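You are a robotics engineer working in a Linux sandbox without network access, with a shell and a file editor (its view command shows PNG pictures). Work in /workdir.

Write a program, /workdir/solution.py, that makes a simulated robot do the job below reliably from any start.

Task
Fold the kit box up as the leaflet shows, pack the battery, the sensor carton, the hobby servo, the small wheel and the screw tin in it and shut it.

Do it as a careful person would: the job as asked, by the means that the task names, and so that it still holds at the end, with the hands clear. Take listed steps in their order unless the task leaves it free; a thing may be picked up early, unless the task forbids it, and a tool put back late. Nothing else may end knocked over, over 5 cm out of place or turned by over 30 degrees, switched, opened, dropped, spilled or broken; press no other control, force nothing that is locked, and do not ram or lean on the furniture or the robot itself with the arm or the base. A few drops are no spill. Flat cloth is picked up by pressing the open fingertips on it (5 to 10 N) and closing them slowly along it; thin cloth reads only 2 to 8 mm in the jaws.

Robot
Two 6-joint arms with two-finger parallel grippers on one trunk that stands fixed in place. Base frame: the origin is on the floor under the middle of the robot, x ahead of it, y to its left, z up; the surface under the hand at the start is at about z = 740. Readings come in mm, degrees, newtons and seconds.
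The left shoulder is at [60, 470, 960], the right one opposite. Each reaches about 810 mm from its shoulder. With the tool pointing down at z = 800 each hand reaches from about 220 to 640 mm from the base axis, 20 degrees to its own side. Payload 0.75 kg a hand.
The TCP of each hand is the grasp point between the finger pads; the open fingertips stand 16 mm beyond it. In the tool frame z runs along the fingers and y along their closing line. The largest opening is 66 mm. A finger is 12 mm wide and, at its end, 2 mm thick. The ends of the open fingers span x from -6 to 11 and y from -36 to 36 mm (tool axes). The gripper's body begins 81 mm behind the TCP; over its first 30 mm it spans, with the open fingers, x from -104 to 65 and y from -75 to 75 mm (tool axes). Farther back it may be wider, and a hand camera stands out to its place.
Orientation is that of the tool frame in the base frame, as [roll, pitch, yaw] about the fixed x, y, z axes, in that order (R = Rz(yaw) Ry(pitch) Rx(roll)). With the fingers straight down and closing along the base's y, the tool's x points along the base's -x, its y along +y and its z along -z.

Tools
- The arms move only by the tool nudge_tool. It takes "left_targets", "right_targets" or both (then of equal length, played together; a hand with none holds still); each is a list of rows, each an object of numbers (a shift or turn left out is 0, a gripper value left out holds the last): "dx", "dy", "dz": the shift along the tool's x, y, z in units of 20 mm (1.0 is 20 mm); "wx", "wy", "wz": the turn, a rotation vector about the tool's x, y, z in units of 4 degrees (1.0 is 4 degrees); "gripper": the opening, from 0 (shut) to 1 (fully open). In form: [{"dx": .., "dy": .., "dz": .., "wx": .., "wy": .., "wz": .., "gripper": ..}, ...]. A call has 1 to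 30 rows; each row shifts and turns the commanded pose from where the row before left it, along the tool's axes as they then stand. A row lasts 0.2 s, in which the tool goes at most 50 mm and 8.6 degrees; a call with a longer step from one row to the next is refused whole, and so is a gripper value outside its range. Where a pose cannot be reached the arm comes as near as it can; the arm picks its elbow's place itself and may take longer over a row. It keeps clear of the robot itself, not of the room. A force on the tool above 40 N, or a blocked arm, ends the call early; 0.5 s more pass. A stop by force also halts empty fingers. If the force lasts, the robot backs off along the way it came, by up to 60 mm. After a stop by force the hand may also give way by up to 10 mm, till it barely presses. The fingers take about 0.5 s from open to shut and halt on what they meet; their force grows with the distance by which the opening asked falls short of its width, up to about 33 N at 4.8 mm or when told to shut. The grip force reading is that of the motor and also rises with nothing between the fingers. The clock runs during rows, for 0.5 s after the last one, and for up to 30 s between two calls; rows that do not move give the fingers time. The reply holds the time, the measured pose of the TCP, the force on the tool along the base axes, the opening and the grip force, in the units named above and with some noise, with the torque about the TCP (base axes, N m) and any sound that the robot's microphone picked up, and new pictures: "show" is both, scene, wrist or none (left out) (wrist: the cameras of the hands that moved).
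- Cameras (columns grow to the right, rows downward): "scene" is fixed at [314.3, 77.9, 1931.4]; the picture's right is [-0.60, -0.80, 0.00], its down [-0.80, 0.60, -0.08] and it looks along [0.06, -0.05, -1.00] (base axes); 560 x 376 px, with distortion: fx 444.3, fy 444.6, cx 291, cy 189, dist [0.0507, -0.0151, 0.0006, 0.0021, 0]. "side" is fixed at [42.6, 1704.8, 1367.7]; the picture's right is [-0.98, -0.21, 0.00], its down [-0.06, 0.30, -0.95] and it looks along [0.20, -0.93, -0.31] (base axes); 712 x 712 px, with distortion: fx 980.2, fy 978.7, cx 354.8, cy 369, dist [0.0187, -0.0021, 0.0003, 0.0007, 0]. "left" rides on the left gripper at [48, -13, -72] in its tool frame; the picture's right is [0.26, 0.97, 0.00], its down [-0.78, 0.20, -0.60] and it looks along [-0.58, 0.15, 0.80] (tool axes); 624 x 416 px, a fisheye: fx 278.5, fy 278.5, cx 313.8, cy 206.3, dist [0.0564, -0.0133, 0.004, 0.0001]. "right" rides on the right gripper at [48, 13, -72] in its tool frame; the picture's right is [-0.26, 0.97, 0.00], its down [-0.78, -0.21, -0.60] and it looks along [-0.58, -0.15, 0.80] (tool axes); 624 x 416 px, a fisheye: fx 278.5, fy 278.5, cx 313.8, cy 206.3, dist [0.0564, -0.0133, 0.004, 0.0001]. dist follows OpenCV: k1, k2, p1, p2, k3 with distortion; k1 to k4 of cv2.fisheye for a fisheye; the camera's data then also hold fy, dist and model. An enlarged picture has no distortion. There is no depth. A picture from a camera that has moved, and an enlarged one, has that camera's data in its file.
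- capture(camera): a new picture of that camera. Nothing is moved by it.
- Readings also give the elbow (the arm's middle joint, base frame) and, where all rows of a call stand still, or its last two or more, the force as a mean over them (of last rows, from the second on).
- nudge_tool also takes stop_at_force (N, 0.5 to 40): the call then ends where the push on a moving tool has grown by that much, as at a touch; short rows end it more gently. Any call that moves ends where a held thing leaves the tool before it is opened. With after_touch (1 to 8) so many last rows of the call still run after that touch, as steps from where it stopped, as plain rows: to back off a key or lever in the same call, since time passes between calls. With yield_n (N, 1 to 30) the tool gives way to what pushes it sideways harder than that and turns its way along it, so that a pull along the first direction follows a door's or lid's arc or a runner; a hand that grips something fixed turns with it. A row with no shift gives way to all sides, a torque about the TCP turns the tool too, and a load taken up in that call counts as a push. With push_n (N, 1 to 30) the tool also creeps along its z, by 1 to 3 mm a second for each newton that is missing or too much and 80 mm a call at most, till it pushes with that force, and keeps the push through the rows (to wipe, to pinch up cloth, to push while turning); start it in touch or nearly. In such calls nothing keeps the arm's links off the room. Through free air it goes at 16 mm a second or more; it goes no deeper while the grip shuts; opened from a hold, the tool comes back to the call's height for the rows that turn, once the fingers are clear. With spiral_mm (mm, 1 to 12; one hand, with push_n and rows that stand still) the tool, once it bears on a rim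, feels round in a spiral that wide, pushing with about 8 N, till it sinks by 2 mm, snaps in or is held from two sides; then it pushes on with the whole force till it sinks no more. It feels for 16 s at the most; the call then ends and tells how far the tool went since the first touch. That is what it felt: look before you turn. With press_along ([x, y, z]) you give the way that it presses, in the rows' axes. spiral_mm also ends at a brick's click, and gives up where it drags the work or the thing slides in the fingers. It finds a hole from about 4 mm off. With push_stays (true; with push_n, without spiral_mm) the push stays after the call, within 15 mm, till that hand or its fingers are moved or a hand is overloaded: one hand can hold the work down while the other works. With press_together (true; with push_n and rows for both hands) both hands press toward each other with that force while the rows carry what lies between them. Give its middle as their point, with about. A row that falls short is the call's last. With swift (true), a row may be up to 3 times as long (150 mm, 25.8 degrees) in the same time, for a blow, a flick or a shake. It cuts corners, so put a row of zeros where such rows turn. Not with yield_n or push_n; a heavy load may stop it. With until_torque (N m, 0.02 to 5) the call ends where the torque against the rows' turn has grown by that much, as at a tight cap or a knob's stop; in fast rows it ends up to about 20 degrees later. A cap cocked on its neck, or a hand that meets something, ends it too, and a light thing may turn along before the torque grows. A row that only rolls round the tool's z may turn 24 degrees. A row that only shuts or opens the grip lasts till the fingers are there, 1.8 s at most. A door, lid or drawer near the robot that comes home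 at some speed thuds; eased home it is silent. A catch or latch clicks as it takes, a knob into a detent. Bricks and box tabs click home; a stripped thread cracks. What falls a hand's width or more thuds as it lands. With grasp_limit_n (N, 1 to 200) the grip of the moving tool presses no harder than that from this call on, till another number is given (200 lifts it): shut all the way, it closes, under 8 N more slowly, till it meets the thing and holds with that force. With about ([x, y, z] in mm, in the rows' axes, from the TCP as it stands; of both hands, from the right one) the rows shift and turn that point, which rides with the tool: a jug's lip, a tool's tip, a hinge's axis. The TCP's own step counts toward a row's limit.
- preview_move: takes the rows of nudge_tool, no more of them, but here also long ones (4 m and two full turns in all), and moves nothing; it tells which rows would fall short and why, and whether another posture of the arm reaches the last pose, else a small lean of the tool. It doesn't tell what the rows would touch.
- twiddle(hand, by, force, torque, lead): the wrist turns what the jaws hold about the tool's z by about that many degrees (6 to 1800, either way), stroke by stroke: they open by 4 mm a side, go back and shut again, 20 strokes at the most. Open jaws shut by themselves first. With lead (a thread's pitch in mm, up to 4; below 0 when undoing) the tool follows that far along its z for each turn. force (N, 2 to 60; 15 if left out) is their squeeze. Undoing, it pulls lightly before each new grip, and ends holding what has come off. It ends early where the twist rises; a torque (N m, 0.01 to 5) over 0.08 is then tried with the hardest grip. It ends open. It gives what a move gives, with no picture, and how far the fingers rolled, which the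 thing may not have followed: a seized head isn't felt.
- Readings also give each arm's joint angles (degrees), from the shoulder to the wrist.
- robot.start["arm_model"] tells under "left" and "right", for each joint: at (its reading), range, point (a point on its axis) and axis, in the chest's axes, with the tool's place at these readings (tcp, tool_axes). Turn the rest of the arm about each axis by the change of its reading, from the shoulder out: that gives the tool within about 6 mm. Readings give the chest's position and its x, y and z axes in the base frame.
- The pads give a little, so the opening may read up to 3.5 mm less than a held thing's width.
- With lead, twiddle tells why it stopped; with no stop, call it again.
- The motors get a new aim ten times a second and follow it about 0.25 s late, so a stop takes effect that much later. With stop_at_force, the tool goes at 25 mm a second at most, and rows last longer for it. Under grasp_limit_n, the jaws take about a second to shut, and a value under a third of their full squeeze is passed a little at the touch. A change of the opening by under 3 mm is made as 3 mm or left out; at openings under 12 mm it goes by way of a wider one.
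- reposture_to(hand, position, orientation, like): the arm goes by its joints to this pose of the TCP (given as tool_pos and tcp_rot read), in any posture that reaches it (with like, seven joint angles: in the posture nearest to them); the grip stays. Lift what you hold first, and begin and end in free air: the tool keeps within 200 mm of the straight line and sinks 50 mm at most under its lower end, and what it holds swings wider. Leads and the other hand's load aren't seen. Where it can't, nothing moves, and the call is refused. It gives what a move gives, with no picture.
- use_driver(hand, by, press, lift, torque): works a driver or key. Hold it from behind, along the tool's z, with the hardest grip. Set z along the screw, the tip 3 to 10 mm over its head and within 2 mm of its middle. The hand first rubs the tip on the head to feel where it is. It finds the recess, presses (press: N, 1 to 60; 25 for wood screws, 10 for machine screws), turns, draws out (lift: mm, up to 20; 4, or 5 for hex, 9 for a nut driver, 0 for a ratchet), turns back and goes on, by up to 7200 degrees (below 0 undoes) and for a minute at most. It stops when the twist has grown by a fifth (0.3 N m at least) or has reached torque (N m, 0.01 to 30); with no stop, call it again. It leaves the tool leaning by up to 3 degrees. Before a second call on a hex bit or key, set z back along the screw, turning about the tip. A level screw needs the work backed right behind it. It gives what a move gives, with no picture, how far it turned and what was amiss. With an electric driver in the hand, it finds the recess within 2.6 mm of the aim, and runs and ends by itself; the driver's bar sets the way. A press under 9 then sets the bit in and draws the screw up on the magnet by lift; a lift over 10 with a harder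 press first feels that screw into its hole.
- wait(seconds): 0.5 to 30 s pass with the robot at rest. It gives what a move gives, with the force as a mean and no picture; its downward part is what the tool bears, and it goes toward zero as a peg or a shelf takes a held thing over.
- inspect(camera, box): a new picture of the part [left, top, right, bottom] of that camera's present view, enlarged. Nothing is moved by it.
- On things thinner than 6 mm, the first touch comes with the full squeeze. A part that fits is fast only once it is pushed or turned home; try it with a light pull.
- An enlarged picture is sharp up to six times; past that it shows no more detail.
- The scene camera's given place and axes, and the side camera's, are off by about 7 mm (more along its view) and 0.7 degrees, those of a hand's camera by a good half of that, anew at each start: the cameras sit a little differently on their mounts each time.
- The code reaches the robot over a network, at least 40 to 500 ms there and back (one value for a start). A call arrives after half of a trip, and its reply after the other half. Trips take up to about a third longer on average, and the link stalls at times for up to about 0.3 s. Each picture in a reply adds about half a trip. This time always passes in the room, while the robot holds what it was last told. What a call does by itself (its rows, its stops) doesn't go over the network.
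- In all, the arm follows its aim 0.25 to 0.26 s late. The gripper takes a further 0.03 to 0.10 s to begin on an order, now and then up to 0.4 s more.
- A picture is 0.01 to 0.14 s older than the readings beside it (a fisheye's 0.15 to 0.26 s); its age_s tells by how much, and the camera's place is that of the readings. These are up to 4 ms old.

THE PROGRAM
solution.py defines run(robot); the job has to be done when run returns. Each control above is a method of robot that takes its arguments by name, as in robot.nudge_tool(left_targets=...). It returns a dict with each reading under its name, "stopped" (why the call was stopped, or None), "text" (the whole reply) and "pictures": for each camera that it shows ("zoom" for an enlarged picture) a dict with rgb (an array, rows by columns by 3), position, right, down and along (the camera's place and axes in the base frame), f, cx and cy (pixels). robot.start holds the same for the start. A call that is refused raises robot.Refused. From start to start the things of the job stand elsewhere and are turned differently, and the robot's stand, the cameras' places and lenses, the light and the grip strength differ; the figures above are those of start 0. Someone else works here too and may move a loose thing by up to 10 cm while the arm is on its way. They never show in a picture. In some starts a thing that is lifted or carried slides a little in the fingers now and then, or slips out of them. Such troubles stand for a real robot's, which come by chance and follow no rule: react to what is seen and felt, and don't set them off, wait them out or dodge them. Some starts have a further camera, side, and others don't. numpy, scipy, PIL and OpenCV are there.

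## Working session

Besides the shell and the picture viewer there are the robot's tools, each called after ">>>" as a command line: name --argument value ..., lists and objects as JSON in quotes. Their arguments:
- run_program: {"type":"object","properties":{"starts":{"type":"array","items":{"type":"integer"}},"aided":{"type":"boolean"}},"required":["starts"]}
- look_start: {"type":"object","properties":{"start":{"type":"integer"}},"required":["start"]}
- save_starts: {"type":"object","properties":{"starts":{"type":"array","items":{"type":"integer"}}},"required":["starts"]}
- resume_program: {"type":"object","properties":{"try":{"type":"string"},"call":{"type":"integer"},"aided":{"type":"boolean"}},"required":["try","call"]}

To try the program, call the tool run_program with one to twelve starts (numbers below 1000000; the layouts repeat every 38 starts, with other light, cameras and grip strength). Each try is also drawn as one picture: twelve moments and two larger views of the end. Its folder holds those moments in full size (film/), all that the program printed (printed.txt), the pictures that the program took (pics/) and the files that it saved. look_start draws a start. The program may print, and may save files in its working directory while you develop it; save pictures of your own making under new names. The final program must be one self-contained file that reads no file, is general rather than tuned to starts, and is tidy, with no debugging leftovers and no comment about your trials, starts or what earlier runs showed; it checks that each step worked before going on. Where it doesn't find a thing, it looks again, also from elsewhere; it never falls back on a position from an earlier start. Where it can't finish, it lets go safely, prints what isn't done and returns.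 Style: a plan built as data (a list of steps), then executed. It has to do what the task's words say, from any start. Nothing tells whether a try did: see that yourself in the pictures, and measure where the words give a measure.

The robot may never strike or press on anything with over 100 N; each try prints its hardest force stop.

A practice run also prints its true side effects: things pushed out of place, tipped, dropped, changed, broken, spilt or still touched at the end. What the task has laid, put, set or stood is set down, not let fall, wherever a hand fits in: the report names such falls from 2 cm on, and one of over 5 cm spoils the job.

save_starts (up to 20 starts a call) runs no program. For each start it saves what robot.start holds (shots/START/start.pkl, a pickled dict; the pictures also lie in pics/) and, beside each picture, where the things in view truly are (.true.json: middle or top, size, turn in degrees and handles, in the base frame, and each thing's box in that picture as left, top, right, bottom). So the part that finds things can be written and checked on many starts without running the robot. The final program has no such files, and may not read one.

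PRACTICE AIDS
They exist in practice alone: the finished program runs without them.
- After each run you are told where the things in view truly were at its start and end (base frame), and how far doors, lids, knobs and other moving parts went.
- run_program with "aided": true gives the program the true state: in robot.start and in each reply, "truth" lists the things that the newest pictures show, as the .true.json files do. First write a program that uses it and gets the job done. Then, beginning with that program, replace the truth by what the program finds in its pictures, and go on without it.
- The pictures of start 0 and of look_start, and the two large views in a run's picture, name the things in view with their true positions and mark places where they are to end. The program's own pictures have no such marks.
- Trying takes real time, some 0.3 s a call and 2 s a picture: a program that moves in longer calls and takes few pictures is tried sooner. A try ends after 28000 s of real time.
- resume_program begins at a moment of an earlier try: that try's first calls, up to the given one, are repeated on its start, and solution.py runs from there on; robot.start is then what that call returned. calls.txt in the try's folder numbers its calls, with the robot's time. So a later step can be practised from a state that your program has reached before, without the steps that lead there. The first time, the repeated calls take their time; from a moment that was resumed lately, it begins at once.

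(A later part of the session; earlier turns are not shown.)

>>> run_program --starts '[216,1030,1038,1025,1052,1015]' --aided true

```text
start 216: the program ran to its end; ended at 28 s after 12 calls; force stops 0; side effects: none; picture: runs/096_start216/film.png
truly, at the start (base frame, mm): kit box middle [471.0, 143.0, 741.0], turned 168.0 degrees; battery middle [345.0, 443.0, 749.0], turned 130.0 degrees; kit box inside top [471.0, 141.0, 743.0], turned 168.0 degrees; sensor carton middle [467.0, 542.0, 750.0], turned -9.0 degrees; hobby servo middle [558.0, 436.0, 750.0], turned 84.0 degrees; small wheel middle [563.0, -297.0, 750.0], turned -73.0 degrees; screw tin middle [324.0, -390.0, 750.0], turned 87.0 degrees; kit box right front ear middle [382.0, 287.0, 741.0], turned to -0.0 degrees (shut 90.0, open 0.0); kit box wall top middle [504.0, 292.0, 741.0], turned to -0.0 degrees (shut 90.0, open 0.0); kit box front wall middle [498.0, 263.0, 741.0], turned to -0.0 degrees (shut 90.0, open 0.0); kit box inner wall middle [510.0, 321.0, 741.0], turned to -0.0 degrees (shut 90.0, open 0.0); kit box right side middle [356.0, 168.0, 741.0], turned to 0.0 degrees (shut 90.0, open 0.0); kit box right lid wing middle [314.0, -74.0, 741.0], turned to 0.0 degrees (shut 90.0, open 0.0); kit box right back ear middle [330.0, 48.0, 741.0], turned to 0.0 degrees (shut 90.0, open 0.0); kit box lid middle [420.0, -93.0, 741.0], turned to 0.0 degrees (shut 90.0, open 0.0); kit box back wall middle [445.0, 22.0, 741.0], turned to -0.0 degrees (shut 90.0, open 0.0)
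truly, at the end (base frame, mm): kit box middle [471.0, 143.0, 741.0], turned 168.0 degrees; battery middle [345.0, 443.0, 749.0], turned 130.0 degrees; kit box inside top [471.0, 141.0, 743.0], turned 168.0 degrees; sensor carton middle [467.0, 542.0, 750.0], turned -9.0 degrees; hobby servo middle [558.0, 436.0, 750.0], turned 84.0 degrees; small wheel middle [563.0, -297.0, 750.0], turned -73.0 degrees; screw tin middle [324.0, -390.0, 750.0], turned 87.0 degrees; kit box right side middle [356.0, 168.0, 741.0], turned to 0.0 degrees (shut 90.0, open 0.0); kit box right front ear middle [382.0, 287.0, 741.0], turned to -0.0 degrees (shut 90.0, open 0.0); kit box right back ear middle [330.0, 48.0, 741.0], turned to 0.0 degrees (shut 90.0, open 0.0); kit box right lid wing middle [314.0, -74.0, 741.0], turned to 0.0 degrees (shut 90.0, open 0.0); kit box lid flap middle [396.0, -204.0, 741.0], turned to 0.0 degrees (shut 90.0, open 0.0); kit box lid middle [420.0, -93.0, 741.0], turned to 0.0 degrees (shut 90.0, open 0.0); kit box back wall middle [445.0, 22.0, 741.0], turned to -0.0 degrees (shut 90.0, open 0.0)
truly, parts that move: kit box right front ear turns from 90 (shut) to 0 (open) degrees: -0 at the start, -0 to -0 on the way, -0 at the end; kit box wall top turns from 90 (shut) to 0 (open) degrees: -0 at the start, -0 to -0 on the way, -0 at the end; kit box front wall turns from 90 (shut) to 0 (open) degrees: -0 at the start, -0 to -0 on the way, -0 at the end; kit box inner wall turns from 90 (shut) to 0 (open) degrees: -0 at the start, -0 to -0 on the way, -0 at the end; kit box right side turns from 90 (shut) to 0 (open) degrees: 0 at the start, 0 to 0 on the way, 0 at the end; kit box right lid wing turns from 90 (shut) to 0 (open) degrees: 0 at the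 start, 0 to 0 on the way, 0 at the end; kit box right back ear turns from 90 (shut) to 0 (open) degrees: 0 at the start, 0 to 0 on the way, 0 at the end; kit box lid turns from 90 (shut) to 0 (open) degrees: 0 at the start, 0 to 0 on the way, 0 at the end

start 1030: the program ran to its end; ended at 24 s after 12 calls; force stops 0; side effects: none; picture: runs/096_start1030/film.png
truly, at the start (base frame, mm): kit box middle [440.0, 23.0, 741.0], turned -165.0 degrees; battery middle [398.0, 322.0, 749.0], turned 169.0 degrees; kit box inside top [441.0, 21.0, 743.0], turned -165.0 degrees; sensor carton middle [635.0, 277.0, 750.0], turned 82.0 degrees; hobby servo middle [522.0, 360.0, 750.0], turned -159.0 degrees; small wheel middle [311.0, -393.0, 750.0], turned 103.0 degrees; screw tin middle [403.0, -504.0, 750.0], turned -69.0 degrees; kit box inner wall middle [392.0, 199.0, 741.0], turned to -0.0 degrees (shut 90.0, open 0.0); kit box wall top middle [400.0, 171.0, 741.0], turned to -0.0 degrees (shut 90.0, open 0.0); kit box front wall middle [408.0, 142.0, 741.0], turned to -0.0 degrees (shut 90.0, open 0.0); kit box left front ear middle [522.0, 172.0, 741.0], turned to -0.0 degrees (shut 90.0, open 0.0); kit box right back ear middle [358.0, -126.0, 741.0], turned to 0.0 degrees (shut 90.0, open 0.0); kit box right side middle [326.0, -8.0, 741.0], turned to 0.0 degrees (shut 90.0, open 0.0); kit box right front ear middle [294.0, 110.0, 741.0], turned to -0.0 degrees (shut 90.0, open 0.0); kit box back wall middle [472.0, -96.0, 741.0], turned to -0.0 degrees (shut 90.0, open 0.0); kit box right lid wing middle [400.0, -241.0, 741.0], turned to 0.0 degrees (shut 90.0, open 0.0)
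truly, at the end (base frame, mm): kit box middle [440.0, 23.0, 741.0], turned -165.0 degrees; battery middle [398.0, 322.0, 749.0], turned 169.0 degrees; kit box inside top [441.0, 21.0, 743.0], turned -165.0 degrees; sensor carton middle [635.0, 277.0, 750.0], turned 82.0 degrees; hobby servo middle [522.0, 360.0, 750.0], turned -159.0 degrees; small wheel middle [311.0, -393.0, 750.0], turned 103.0 degrees; screw tin middle [403.0, -504.0, 750.0], turned -69.0 degrees; kit box right front ear middle [294.0, 110.0, 741.0], turned to -0.0 degrees (shut 90.0, open 0.0); kit box inner wall middle [392.0, 199.0, 741.0], turned to -0.0 degrees (shut 90.0, open 0.0); kit box right back ear middle [358.0, -126.0, 741.0], turned to 0.0 degrees (shut 90.0, open 0.0); kit box wall top middle [400.0, 171.0, 741.0], turned to -0.0 degrees (shut 90.0, open 0.0); kit box front wall middle [408.0, 142.0, 741.0], turned to -0.0 degrees (shut 90.0, open 0.0); kit box right side middle [326.0, -8.0, 741.0], turned to 0.0 degrees (shut 90.0, open 0.0); kit box right lid wing middle [400.0, -241.0, 741.0], turned to 0.0 degrees (shut 90.0, open 0.0); kit box back wall middle [472.0, -96.0, 741.0], turned to -0.0 degrees (shut 90.0, open 0.0); kit box lid middle [503.0, -210.0, 741.0], turned to 0.0 degrees (shut 90.0, open 0.0)
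truly, parts that move: kit box inner wall turns from 90 (shut) to 0 (open) degrees: -0 at the start, -0 to -0 on the way, -0 at the end; kit box wall top turns from 90 (shut) to 0 (open) degrees: -0 at the start, -0 to -0 on the way, -0 at the end; kit box front wall turns from 90 (shut) to 0 (open) degrees: -0 at the start, -0 to -0 on the way, -0 at the end; kit box left front ear turns from 90 (shut) to 0 (open) degrees: -0 at the start, -0 to -0 on the way, -0 at the end; kit box right back ear turns from 90 (shut) to 0 (open) degrees: 0 at the start, 0 to 0 on the way, 0 at the end; kit box right side turns from 90 (shut) to 0 (open) degrees: 0 at the start, 0 to 0 on the way, 0 at the end; kit box right front ear turns from 90 (shut) to 0 (open) degrees: -0 at the start, -0 to -0 on the way, -0 at the end; kit box back wall turns from 90 (shut) to 0 (open) degrees: -0 at the start, -0 to -0 on the way, -0 at the end

start 1038: the program ran to its end; ended at 26 s after 12 calls; force stops 0; side effects: none; picture: runs/096_start1038/film.png
truly, at the start (base frame, mm): kit box middle [378.0, 51.0, 741.0], turned 166.0 degrees; battery middle [474.0, 415.0, 749.0], turned -39.0 degrees; kit box inside top [378.0, 50.0, 743.0], turned 166.0 degrees; sensor carton middle [383.0, 354.0, 750.0], turned -129.0 degrees; hobby servo middle [237.0, 262.0, 750.0], turned -115.0 degrees; small wheel middle [294.0, -408.0, 750.0], turned -84.0 degrees; screw tin middle [537.0, -495.0, 750.0], turned -31.0 degrees; kit box left lid wing middle [424.0, -212.0, 741.0], turned to 0.0 degrees (shut 90.0, open 0.0); kit box lid middle [320.0, -183.0, 741.0], turned to 0.0 degrees (shut 90.0, open 0.0); kit box back wall middle [349.0, -68.0, 741.0], turned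 to -0.0 degrees (shut 90.0, open 0.0); kit box left back ear middle [463.0, -96.0, 741.0], turned to 0.0 degrees (shut 90.0, open 0.0); kit box lid flap middle [292.0, -293.0, 741.0], turned to 0.0 degrees (shut 90.0, open 0.0); kit box right lid wing middle [214.0, -160.0, 741.0], turned to 0.0 degrees (shut 90.0, open 0.0); kit box right front ear middle [294.0, 199.0, 741.0], turned to -0.0 degrees (shut 90.0, open 0.0); kit box right side middle [264.0, 80.0, 741.0], turned to 0.0 degrees (shut 90.0, open 0.0); kit box front wall middle [408.0, 171.0, 741.0], turned to -0.0 degrees (shut 90.0, open 0.0)
truly, at the end (base frame, mm): kit box middle [378.0, 51.0, 741.0], turned 166.0 degrees; battery middle [474.0, 415.0, 749.0], turned -39.0 degrees; kit box inside top [378.0, 50.0, 743.0], turned 166.0 degrees; sensor carton middle [383.0, 354.0, 750.0], turned -129.0 degrees; hobby servo middle [237.0, 262.0, 750.0], turned -115.0 degrees; small wheel middle [294.0, -408.0, 750.0], turned -84.0 degrees; screw tin middle [537.0, -495.0, 750.0], turned -31.0 degrees; kit box right front ear middle [294.0, 199.0, 741.0], turned to -0.0 degrees (shut 90.0, open 0.0); kit box right side middle [264.0, 80.0, 741.0], turned to 0.0 degrees (shut 90.0, open 0.0); kit box lid middle [320.0, -183.0, 741.0], turned to 0.0 degrees (shut 90.0, open 0.0); kit box front wall middle [408.0, 171.0, 741.0], turned to -0.0 degrees (shut 90.0, open 0.0); kit box back wall middle [349.0, -68.0, 741.0], turned to -0.0 degrees (shut 90.0, open 0.0); kit box wall top middle [415.0, 200.0, 741.0], turned to -0.0 degrees (shut 90.0, open 0.0); kit box right lid wing middle [214.0, -160.0, 741.0], turned to 0.0 degrees (shut 90.0, open 0.0); kit box inner wall middle [423.0, 229.0, 741.0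], turned to -0.0 degrees (shut 90.0, open 0.0); kit box right back ear middle [234.0, -39.0, 741.0], turned to 0.0 degrees (shut 90.0, open 0.0)
truly, parts that move: kit box left lid wing turns from 90 (shut) to 0 (open) degrees: 0 at the start, 0 to 0 on the way, 0 at the end; kit box lid turns from 90 (shut) to 0 (open) degrees: 0 at the start, 0 to 0 on the way, 0 at the end; kit box back wall turns from 90 (shut) to 0 (open) degrees: -0 at the start, -0 to -0 on the way, -0 at the end; kit box left back ear turns from 90 (shut) to 0 (open) degrees: 0 at the start, 0 to 0 on the way, 0 at the end; kit box lid flap turns from 90 (shut) to 0 (open) degrees: 0 at the start, 0 to 0 on the way, 0 at the end; kit box right lid wing turns from 90 (shut) to 0 (open) degrees: 0 at the start, 0 to 0 on the way, 0 at the end; kit box right front ear turns from 90 (shut) to 0 (open) degrees: -0 at the start, -0 to -0 on the way, -0 at the end; kit box right side turns from 90 (shut) to 0 (open) degrees: 0 at the start, 0 to 0 on the way, 0 at the end

start 1025: the program ran to its end; ended at 26 s after 12 calls; force stops 0; side effects: none; picture: runs/096_start1025/film.png
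truly, at the start (base frame, mm): kit box middle [394.0, -15.0, 741.0], turned 145.0 degrees; battery middle [263.0, 417.0, 749.0], turned 176.0 degrees; kit box inside top [393.0, -16.0, 743.0], turned 145.0 degrees; sensor carton middle [386.0, 287.0, 750.0], turned -95.0 degrees; hobby servo middle [245.0, 218.0, 750.0], turned 108.0 degrees; small wheel middle [344.0, -450.0, 750.0], turned 125.0 degrees; screw tin middle [489.0, -290.0, 750.0], turned 71.0 degrees; kit box left back ear middle [422.0, -182.0, 741.0], turned to 0.0 degrees (shut 90.0, open 0.0); kit box back wall middle [324.0, -116.0, 741.0], turned to -0.0 degrees (shut 90.0, open 0.0); kit box left side middle [491.0, -82.0, 741.0], turned to 0.0 degrees (shut 90.0, open 0.0); kit box right front ear middle [366.0, 153.0, 741.0], turned to -0.0 degrees (shut 90.0, open 0.0); kit box right side middle [297.0, 52.0, 741.0], turned to 0.0 degrees (shut 90.0, open 0.0); kit box left lid wing middle [344.0, -277.0, 741.0], turned to 0.0 degrees (shut 90.0, open 0.0); kit box lid middle [257.0, -213.0, 741.0], turned to 0.0 degrees (shut 90.0, open 0.0); kit box front wall middle [464.0, 87.0, 741.0], turned to -0.0 degrees (shut 90.0, open 0.0); kit box right back ear middle [227.0, -49.0, 741.0], turned to 0.0 degrees (shut 90.0, open 0.0)
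truly, at the end (base frame, mm): kit box middle [394.0, -15.0, 741.0], turned 145.0 degrees; battery middle [263.0, 417.0, 749.0], turned 176.0 degrees; kit box inside top [393.0, -16.0, 743.0], turned 145.0 degrees; sensor carton middle [386.0, 287.0, 750.0], turned -95.0 degrees; hobby servo middle [245.0, 218.0, 750.0], turned 108.0 degrees; small wheel middle [344.0, -450.0, 750.0], turned 125.0 degrees; screw tin middle [489.0, -290.0, 750.0], turned 71.0 degrees; kit box right front ear middle [366.0, 153.0, 741.0], turned to -0.0 degrees (shut 90.0, open 0.0); kit box right side middle [297.0, 52.0, 741.0], turned to 0.0 degrees (shut 90.0, open 0.0); kit box back wall middle [324.0, -116.0, 741.0], turned to -0.0 degrees (shut 90.0, open 0.0); kit box lid middle [257.0, -213.0, 741.0], turned to 0.0 degrees (shut 90.0, open 0.0); kit box right back ear middle [227.0, -49.0, 741.0], turned to 0.0 degrees (shut 90.0, open 0.0); kit box left back ear middle [422.0, -182.0, 741.0], turned to 0.0 degrees (shut 90.0, open 0.0); kit box right lid wing middle [166.0, -155.0, 741.0], turned to 0.0 degrees (shut 90.0, open 0.0); kit box left lid wing middle [344.0, -277.0, 741.0], turned to 0.0 degrees (shut 90.0, open 0.0); kit box left side middle [491.0, -82.0, 741.0], turned to 0.0 degrees (shut 90.0, open 0.0)
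truly, parts that move: kit box left back ear turns from 90 (shut) to 0 (open) degrees: 0 at the start, 0 to 0 on the way, 0 at the end; kit box back wall turns from 90 (shut) to 0 (open) degrees: -0 at the start, -0 to -0 on the way, -0 at the end; kit box left side turns from 90 (shut) to 0 (open) degrees: 0 at the start, 0 to 0 on the way, 0 at the end; kit box right front ear turns from 90 (shut) to 0 (open) degrees: -0 at the start, -0 to -0 on the way, -0 at the end; kit box right side turns from 90 (shut) to 0 (open) degrees: 0 at the start, 0 to 0 on the way, 0 at the end; kit box left lid wing turns from 90 (shut) to 0 (open) degrees: 0 at the start, 0 to 0 on the way, 0 at the end; kit box lid turns from 90 (shut) to 0 (open) degrees: 0 at the start, 0 to 0 on the way, 0 at the end; kit box front wall turns from 90 (shut) to 0 (open) degrees: -0 at the start, -0 to -0 on the way, -0 at the end

start 1052: the program ran to its end; ended at 28 s after 12 calls; force stops 0; side effects: none; picture: runs/096_start1052/film.png
truly, at the start (base frame, mm): kit box middle [471.0, 142.0, 741.0], turned 168.0 degrees; battery middle [345.0, 443.0, 749.0], turned 130.0 degrees; kit box inside top [471.0, 141.0, 743.0], turned 168.0 degrees; sensor carton middle [468.0, 542.0, 750.0], turned -9.0 degrees; hobby servo middle [558.0, 435.0, 750.0], turned 84.0 degrees; small wheel middle [562.0, -297.0, 750.0], turned -73.0 degrees; screw tin middle [324.0, -390.0, 750.0], turned 87.0 degrees; kit box right lid wing middle [314.0, -74.0, 741.0], turned to 0.0 degrees (shut 90.0, open 0.0); kit box right back ear middle [330.0, 48.0, 741.0], turned to 0.0 degrees (shut 90.0, open 0.0); kit box lid middle [420.0, -93.0, 741.0], turned to 0.0 degrees (shut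 90.0, open 0.0); kit box back wall middle [445.0, 22.0, 741.0], turned to -0.0 degrees (shut 90.0, open 0.0); kit box right side middle [356.0, 168.0, 741.0], turned to 0.0 degrees (shut 90.0, open 0.0); kit box right front ear middle [382.0, 287.0, 741.0], turned to -0.0 degrees (shut 90.0, open 0.0); kit box lid flap middle [396.0, -204.0, 741.0], turned to 0.0 degrees (shut 90.0, open 0.0); kit box wall top middle [504.0, 292.0, 741.0], turned to -0.0 degrees (shut 90.0, open 0.0); kit box front wall middle [498.0, 263.0, 741.0], turned to -0.0 degrees (shut 90.0, open 0.0)
truly, at the end (base frame, mm): kit box middle [471.0, 142.0, 741.0], turned 168.0 degrees; battery middle [345.0, 443.0, 749.0], turned 130.0 degrees; kit box inside top [471.0, 141.0, 743.0], turned 168.0 degrees; sensor carton middle [468.0, 542.0, 750.0], turned -9.0 degrees; hobby servo middle [558.0, 435.0, 750.0], turned 84.0 degrees; small wheel middle [562.0, -297.0, 750.0], turned -73.0 degrees; screw tin middle [324.0, -390.0, 750.0], turned 87.0 degrees; kit box right side middle [356.0, 168.0, 741.0], turned to 0.0 degrees (shut 90.0, open 0.0); kit box right front ear middle [382.0, 287.0, 741.0], turned to -0.0 degrees (shut 90.0, open 0.0); kit box right back ear middle [330.0, 48.0, 741.0], turned to 0.0 degrees (shut 90.0, open 0.0); kit box right lid wing middle [314.0, -74.0, 741.0], turned to 0.0 degrees (shut 90.0, open 0.0); kit box lid flap middle [396.0, -204.0, 741.0], turned to 0.0 degrees (shut 90.0, open 0.0); kit box lid middle [420.0, -93.0, 741.0], turned to 0.0 degrees (shut 90.0, open 0.0); kit box back wall middle [445.0, 22.0, 741.0], turned to -0.0 degrees (shut 90.0, open 0.0)
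truly, parts that move: kit box right lid wing turns from 90 (shut) to 0 (open) degrees: 0 at the start, 0 to 0 on the way, 0 at the end; kit box right back ear turns from 90 (shut) to 0 (open) degrees: 0 at the start, 0 to 0 on the way, 0 at the end; kit box lid turns from 90 (shut) to 0 (open) degrees: 0 at the start, 0 to 0 on the way, 0 at the end; kit box back wall turns from 90 (shut) to 0 (open) degrees: -0 at the start, -0 to -0 on the way, -0 at the end; kit box right side turns from 90 (shut) to 0 (open) degrees: 0 at the start, 0 to 0 on the way, 0 at the end; kit box right front ear turns from 90 (shut) to 0 (open) degrees: -0 at the start, -0 to -0 on the way, -0 at the end; kit box lid flap turns from 90 (shut) to 0 (open) degrees: 0 at the start, 0 to 0 on the way, 0 at the end; kit box wall top turns from 90 (shut) to 0 (open) degrees: -0 at the start, -0 to -0 on the way, -0 at the end

start 1015: the program ran to its end; ended at 25 s after 12 calls; force stops 0; side effects: none; picture: runs/096_start1015/film.png
truly, at the start (base frame, mm): kit box middle [493.0, 69.0, 741.0], turned 161.0 degrees; battery middle [441.0, 408.0, 749.0], turned -61.0 degrees; kit box inside top [492.0, 68.0, 743.0], turned 161.0 degrees; sensor carton middle [642.0, 329.0, 750.0], turned 12.0 degrees; hobby servo middle [390.0, 314.0, 750.0], turned 63.0 degrees; small wheel middle [506.0, -363.0, 750.0], turned -92.0 degrees; screw tin middle [607.0, -431.0, 750.0], turned 15.0 degrees; kit box right lid wing middle [311.0, -127.0, 741.0], turned to 0.0 degrees (shut 90.0, open 0.0); kit box lid middle [414.0, -159.0, 741.0], turned to 0.0 degrees (shut 90.0, open 0.0); kit box right back ear middle [341.0, -8.0, 741.0], turned to 0.0 degrees (shut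 90.0, open 0.0); kit box right front ear middle [421.0, 224.0, 741.0], turned to -0.0 degrees (shut 90.0, open 0.0); kit box back wall middle [453.0, -47.0, 741.0], turned to -0.0 degrees (shut 90.0, open 0.0); kit box right side middle [381.0, 108.0, 741.0], turned to 0.0 degrees (shut 90.0, open 0.0); kit box lid flap middle [377.0, -266.0, 741.0], turned to 0.0 degrees (shut 90.0, open 0.0); kit box front wall middle [533.0, 186.0, 741.0], turned to -0.0 degrees (shut 90.0, open 0.0); kit box wall top middle [543.0, 214.0, 741.0], turned to -0.0 degrees (shut 90.0, open 0.0)
truly, at the end (base frame, mm): kit box middle [493.0, 69.0, 741.0], turned 161.0 degrees; battery middle [441.0, 408.0, 749.0], turned -61.0 degrees; kit box inside top [492.0, 68.0, 743.0], turned 161.0 degrees; sensor carton middle [642.0, 329.0, 750.0], turned 12.0 degrees; hobby servo middle [390.0, 314.0, 750.0], turned 63.0 degrees; small wheel middle [506.0, -363.0, 750.0], turned -92.0 degrees; screw tin middle [607.0, -431.0, 750.0], turned 15.0 degrees; kit box right lid wing middle [311.0, -127.0, 741.0], turned to 0.0 degrees (shut 90.0, open 0.0); kit box right side middle [381.0, 108.0, 741.0], turned to 0.0 degrees (shut 90.0, open 0.0); kit box right front ear middle [421.0, 224.0, 741.0], turned to -0.0 degrees (shut 90.0, open 0.0); kit box lid middle [414.0, -159.0, 741.0], turned to 0.0 degrees (shut 90.0, open 0.0); kit box right back ear middle [341.0, -8.0, 741.0], turned to 0.0 degrees (shut 90.0, open 0.0); kit box lid flap middle [377.0, -266.0, 741.0], turned to 0.0 degrees (shut 90.0, open 0.0); kit box back wall middle [453.0, -47.0, 741.0], turned to -0.0 degrees (shut 90.0, open 0.0)
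truly, parts that move: kit box right lid wing turns from 90 (shut) to 0 (open) degrees: 0 at the start, 0 to 0 on the way, 0 at the end; kit box lid turns from 90 (shut) to 0 (open) degrees: 0 at the start, 0 to 0 on the way, 0 at the end; kit box right back ear turns from 90 (shut) to 0 (open) degrees: 0 at the start, 0 to 0 on the way, 0 at the end; kit box right front ear turns from 90 (shut) to 0 (open) degrees: -0 at the start, -0 to -0 on the way, -0 at the end; kit box back wall turns from 90 (shut) to 0 (open) degrees: -0 at the start, -0 to -0 on the way, -0 at the end; kit box right side turns from 90 (shut) to 0 (open) degrees: 0 at the start, 0 to 0 on the way, 0 at the end; kit box lid flap turns from 90 (shut) to 0 (open) degrees: 0 at the start, 0 to 0 on the way, 0 at the end; kit box front wall turns from 90 (shut) to 0 (open) degrees: -0 at the start, -0 to -0 on the way, -0 at the end
```

```bash
cd /workdir; ls; ls src dev; wc -l src/*; ls runs | tail -20
```

```text
__pycache__
dev
pics
runs
shots
solution.py
src
start0
tmp
dev:
build.sh
ckl.py
e1.py
e10.py
e11.py
e12.py
e13.py
e14.py
e15.py
e16.py
e17.py
e18.py
e19.py
e2.py
e20.py
e21.py
e22.py
e23.py
e24.py
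e25.py
e26.py
e27.py
e28.py
e29.py
e3.py
e30.py
e31.py
e32.py
e33.py
e34.py
e35.py
e36.py
e37.py
e4.py
e5.py
e6.py
e7.py
e8.py
e9.py
ed.py
fake.py
fakeall.sh
fakelib.py
fakemove.py
fold1.py
fold2.py
fold3.py
fold4.py
fold5.py
harness.py
job0.py
lib0.py
mont.py
o.sh
off.py
regress.py
replay.py
sens.py
show.sh
sum.py
util.py
vis0.py
vlib.py
x1.py
x10.py
x11.py
x12.py
x2.py
x20.py
x22.py
x3.py
x4.py
x9.py

src:
a_geom.py
b_arm.py
c_cam.py
d_box.py
e_track.py
f_items.py
g_paths.py
h_job.py
    63 src/a_geom.py
   291 src/b_arm.py
   194 src/c_cam.py
   213 src/d_box.py
   212 src/e_track.py
   141 src/f_items.py
   312 src/g_paths.py
   816 src/h_job.py
  2242 total
089_start116
090_start116
091_start211
091_start212
091_start213
091_start214
091_start215
091_start216
091_start218
091_start219
091_start220
091_start221
091_start222
091_start223
096_start1015
096_start1025
096_start1030
096_start1038
096_start1052
096_start216
```

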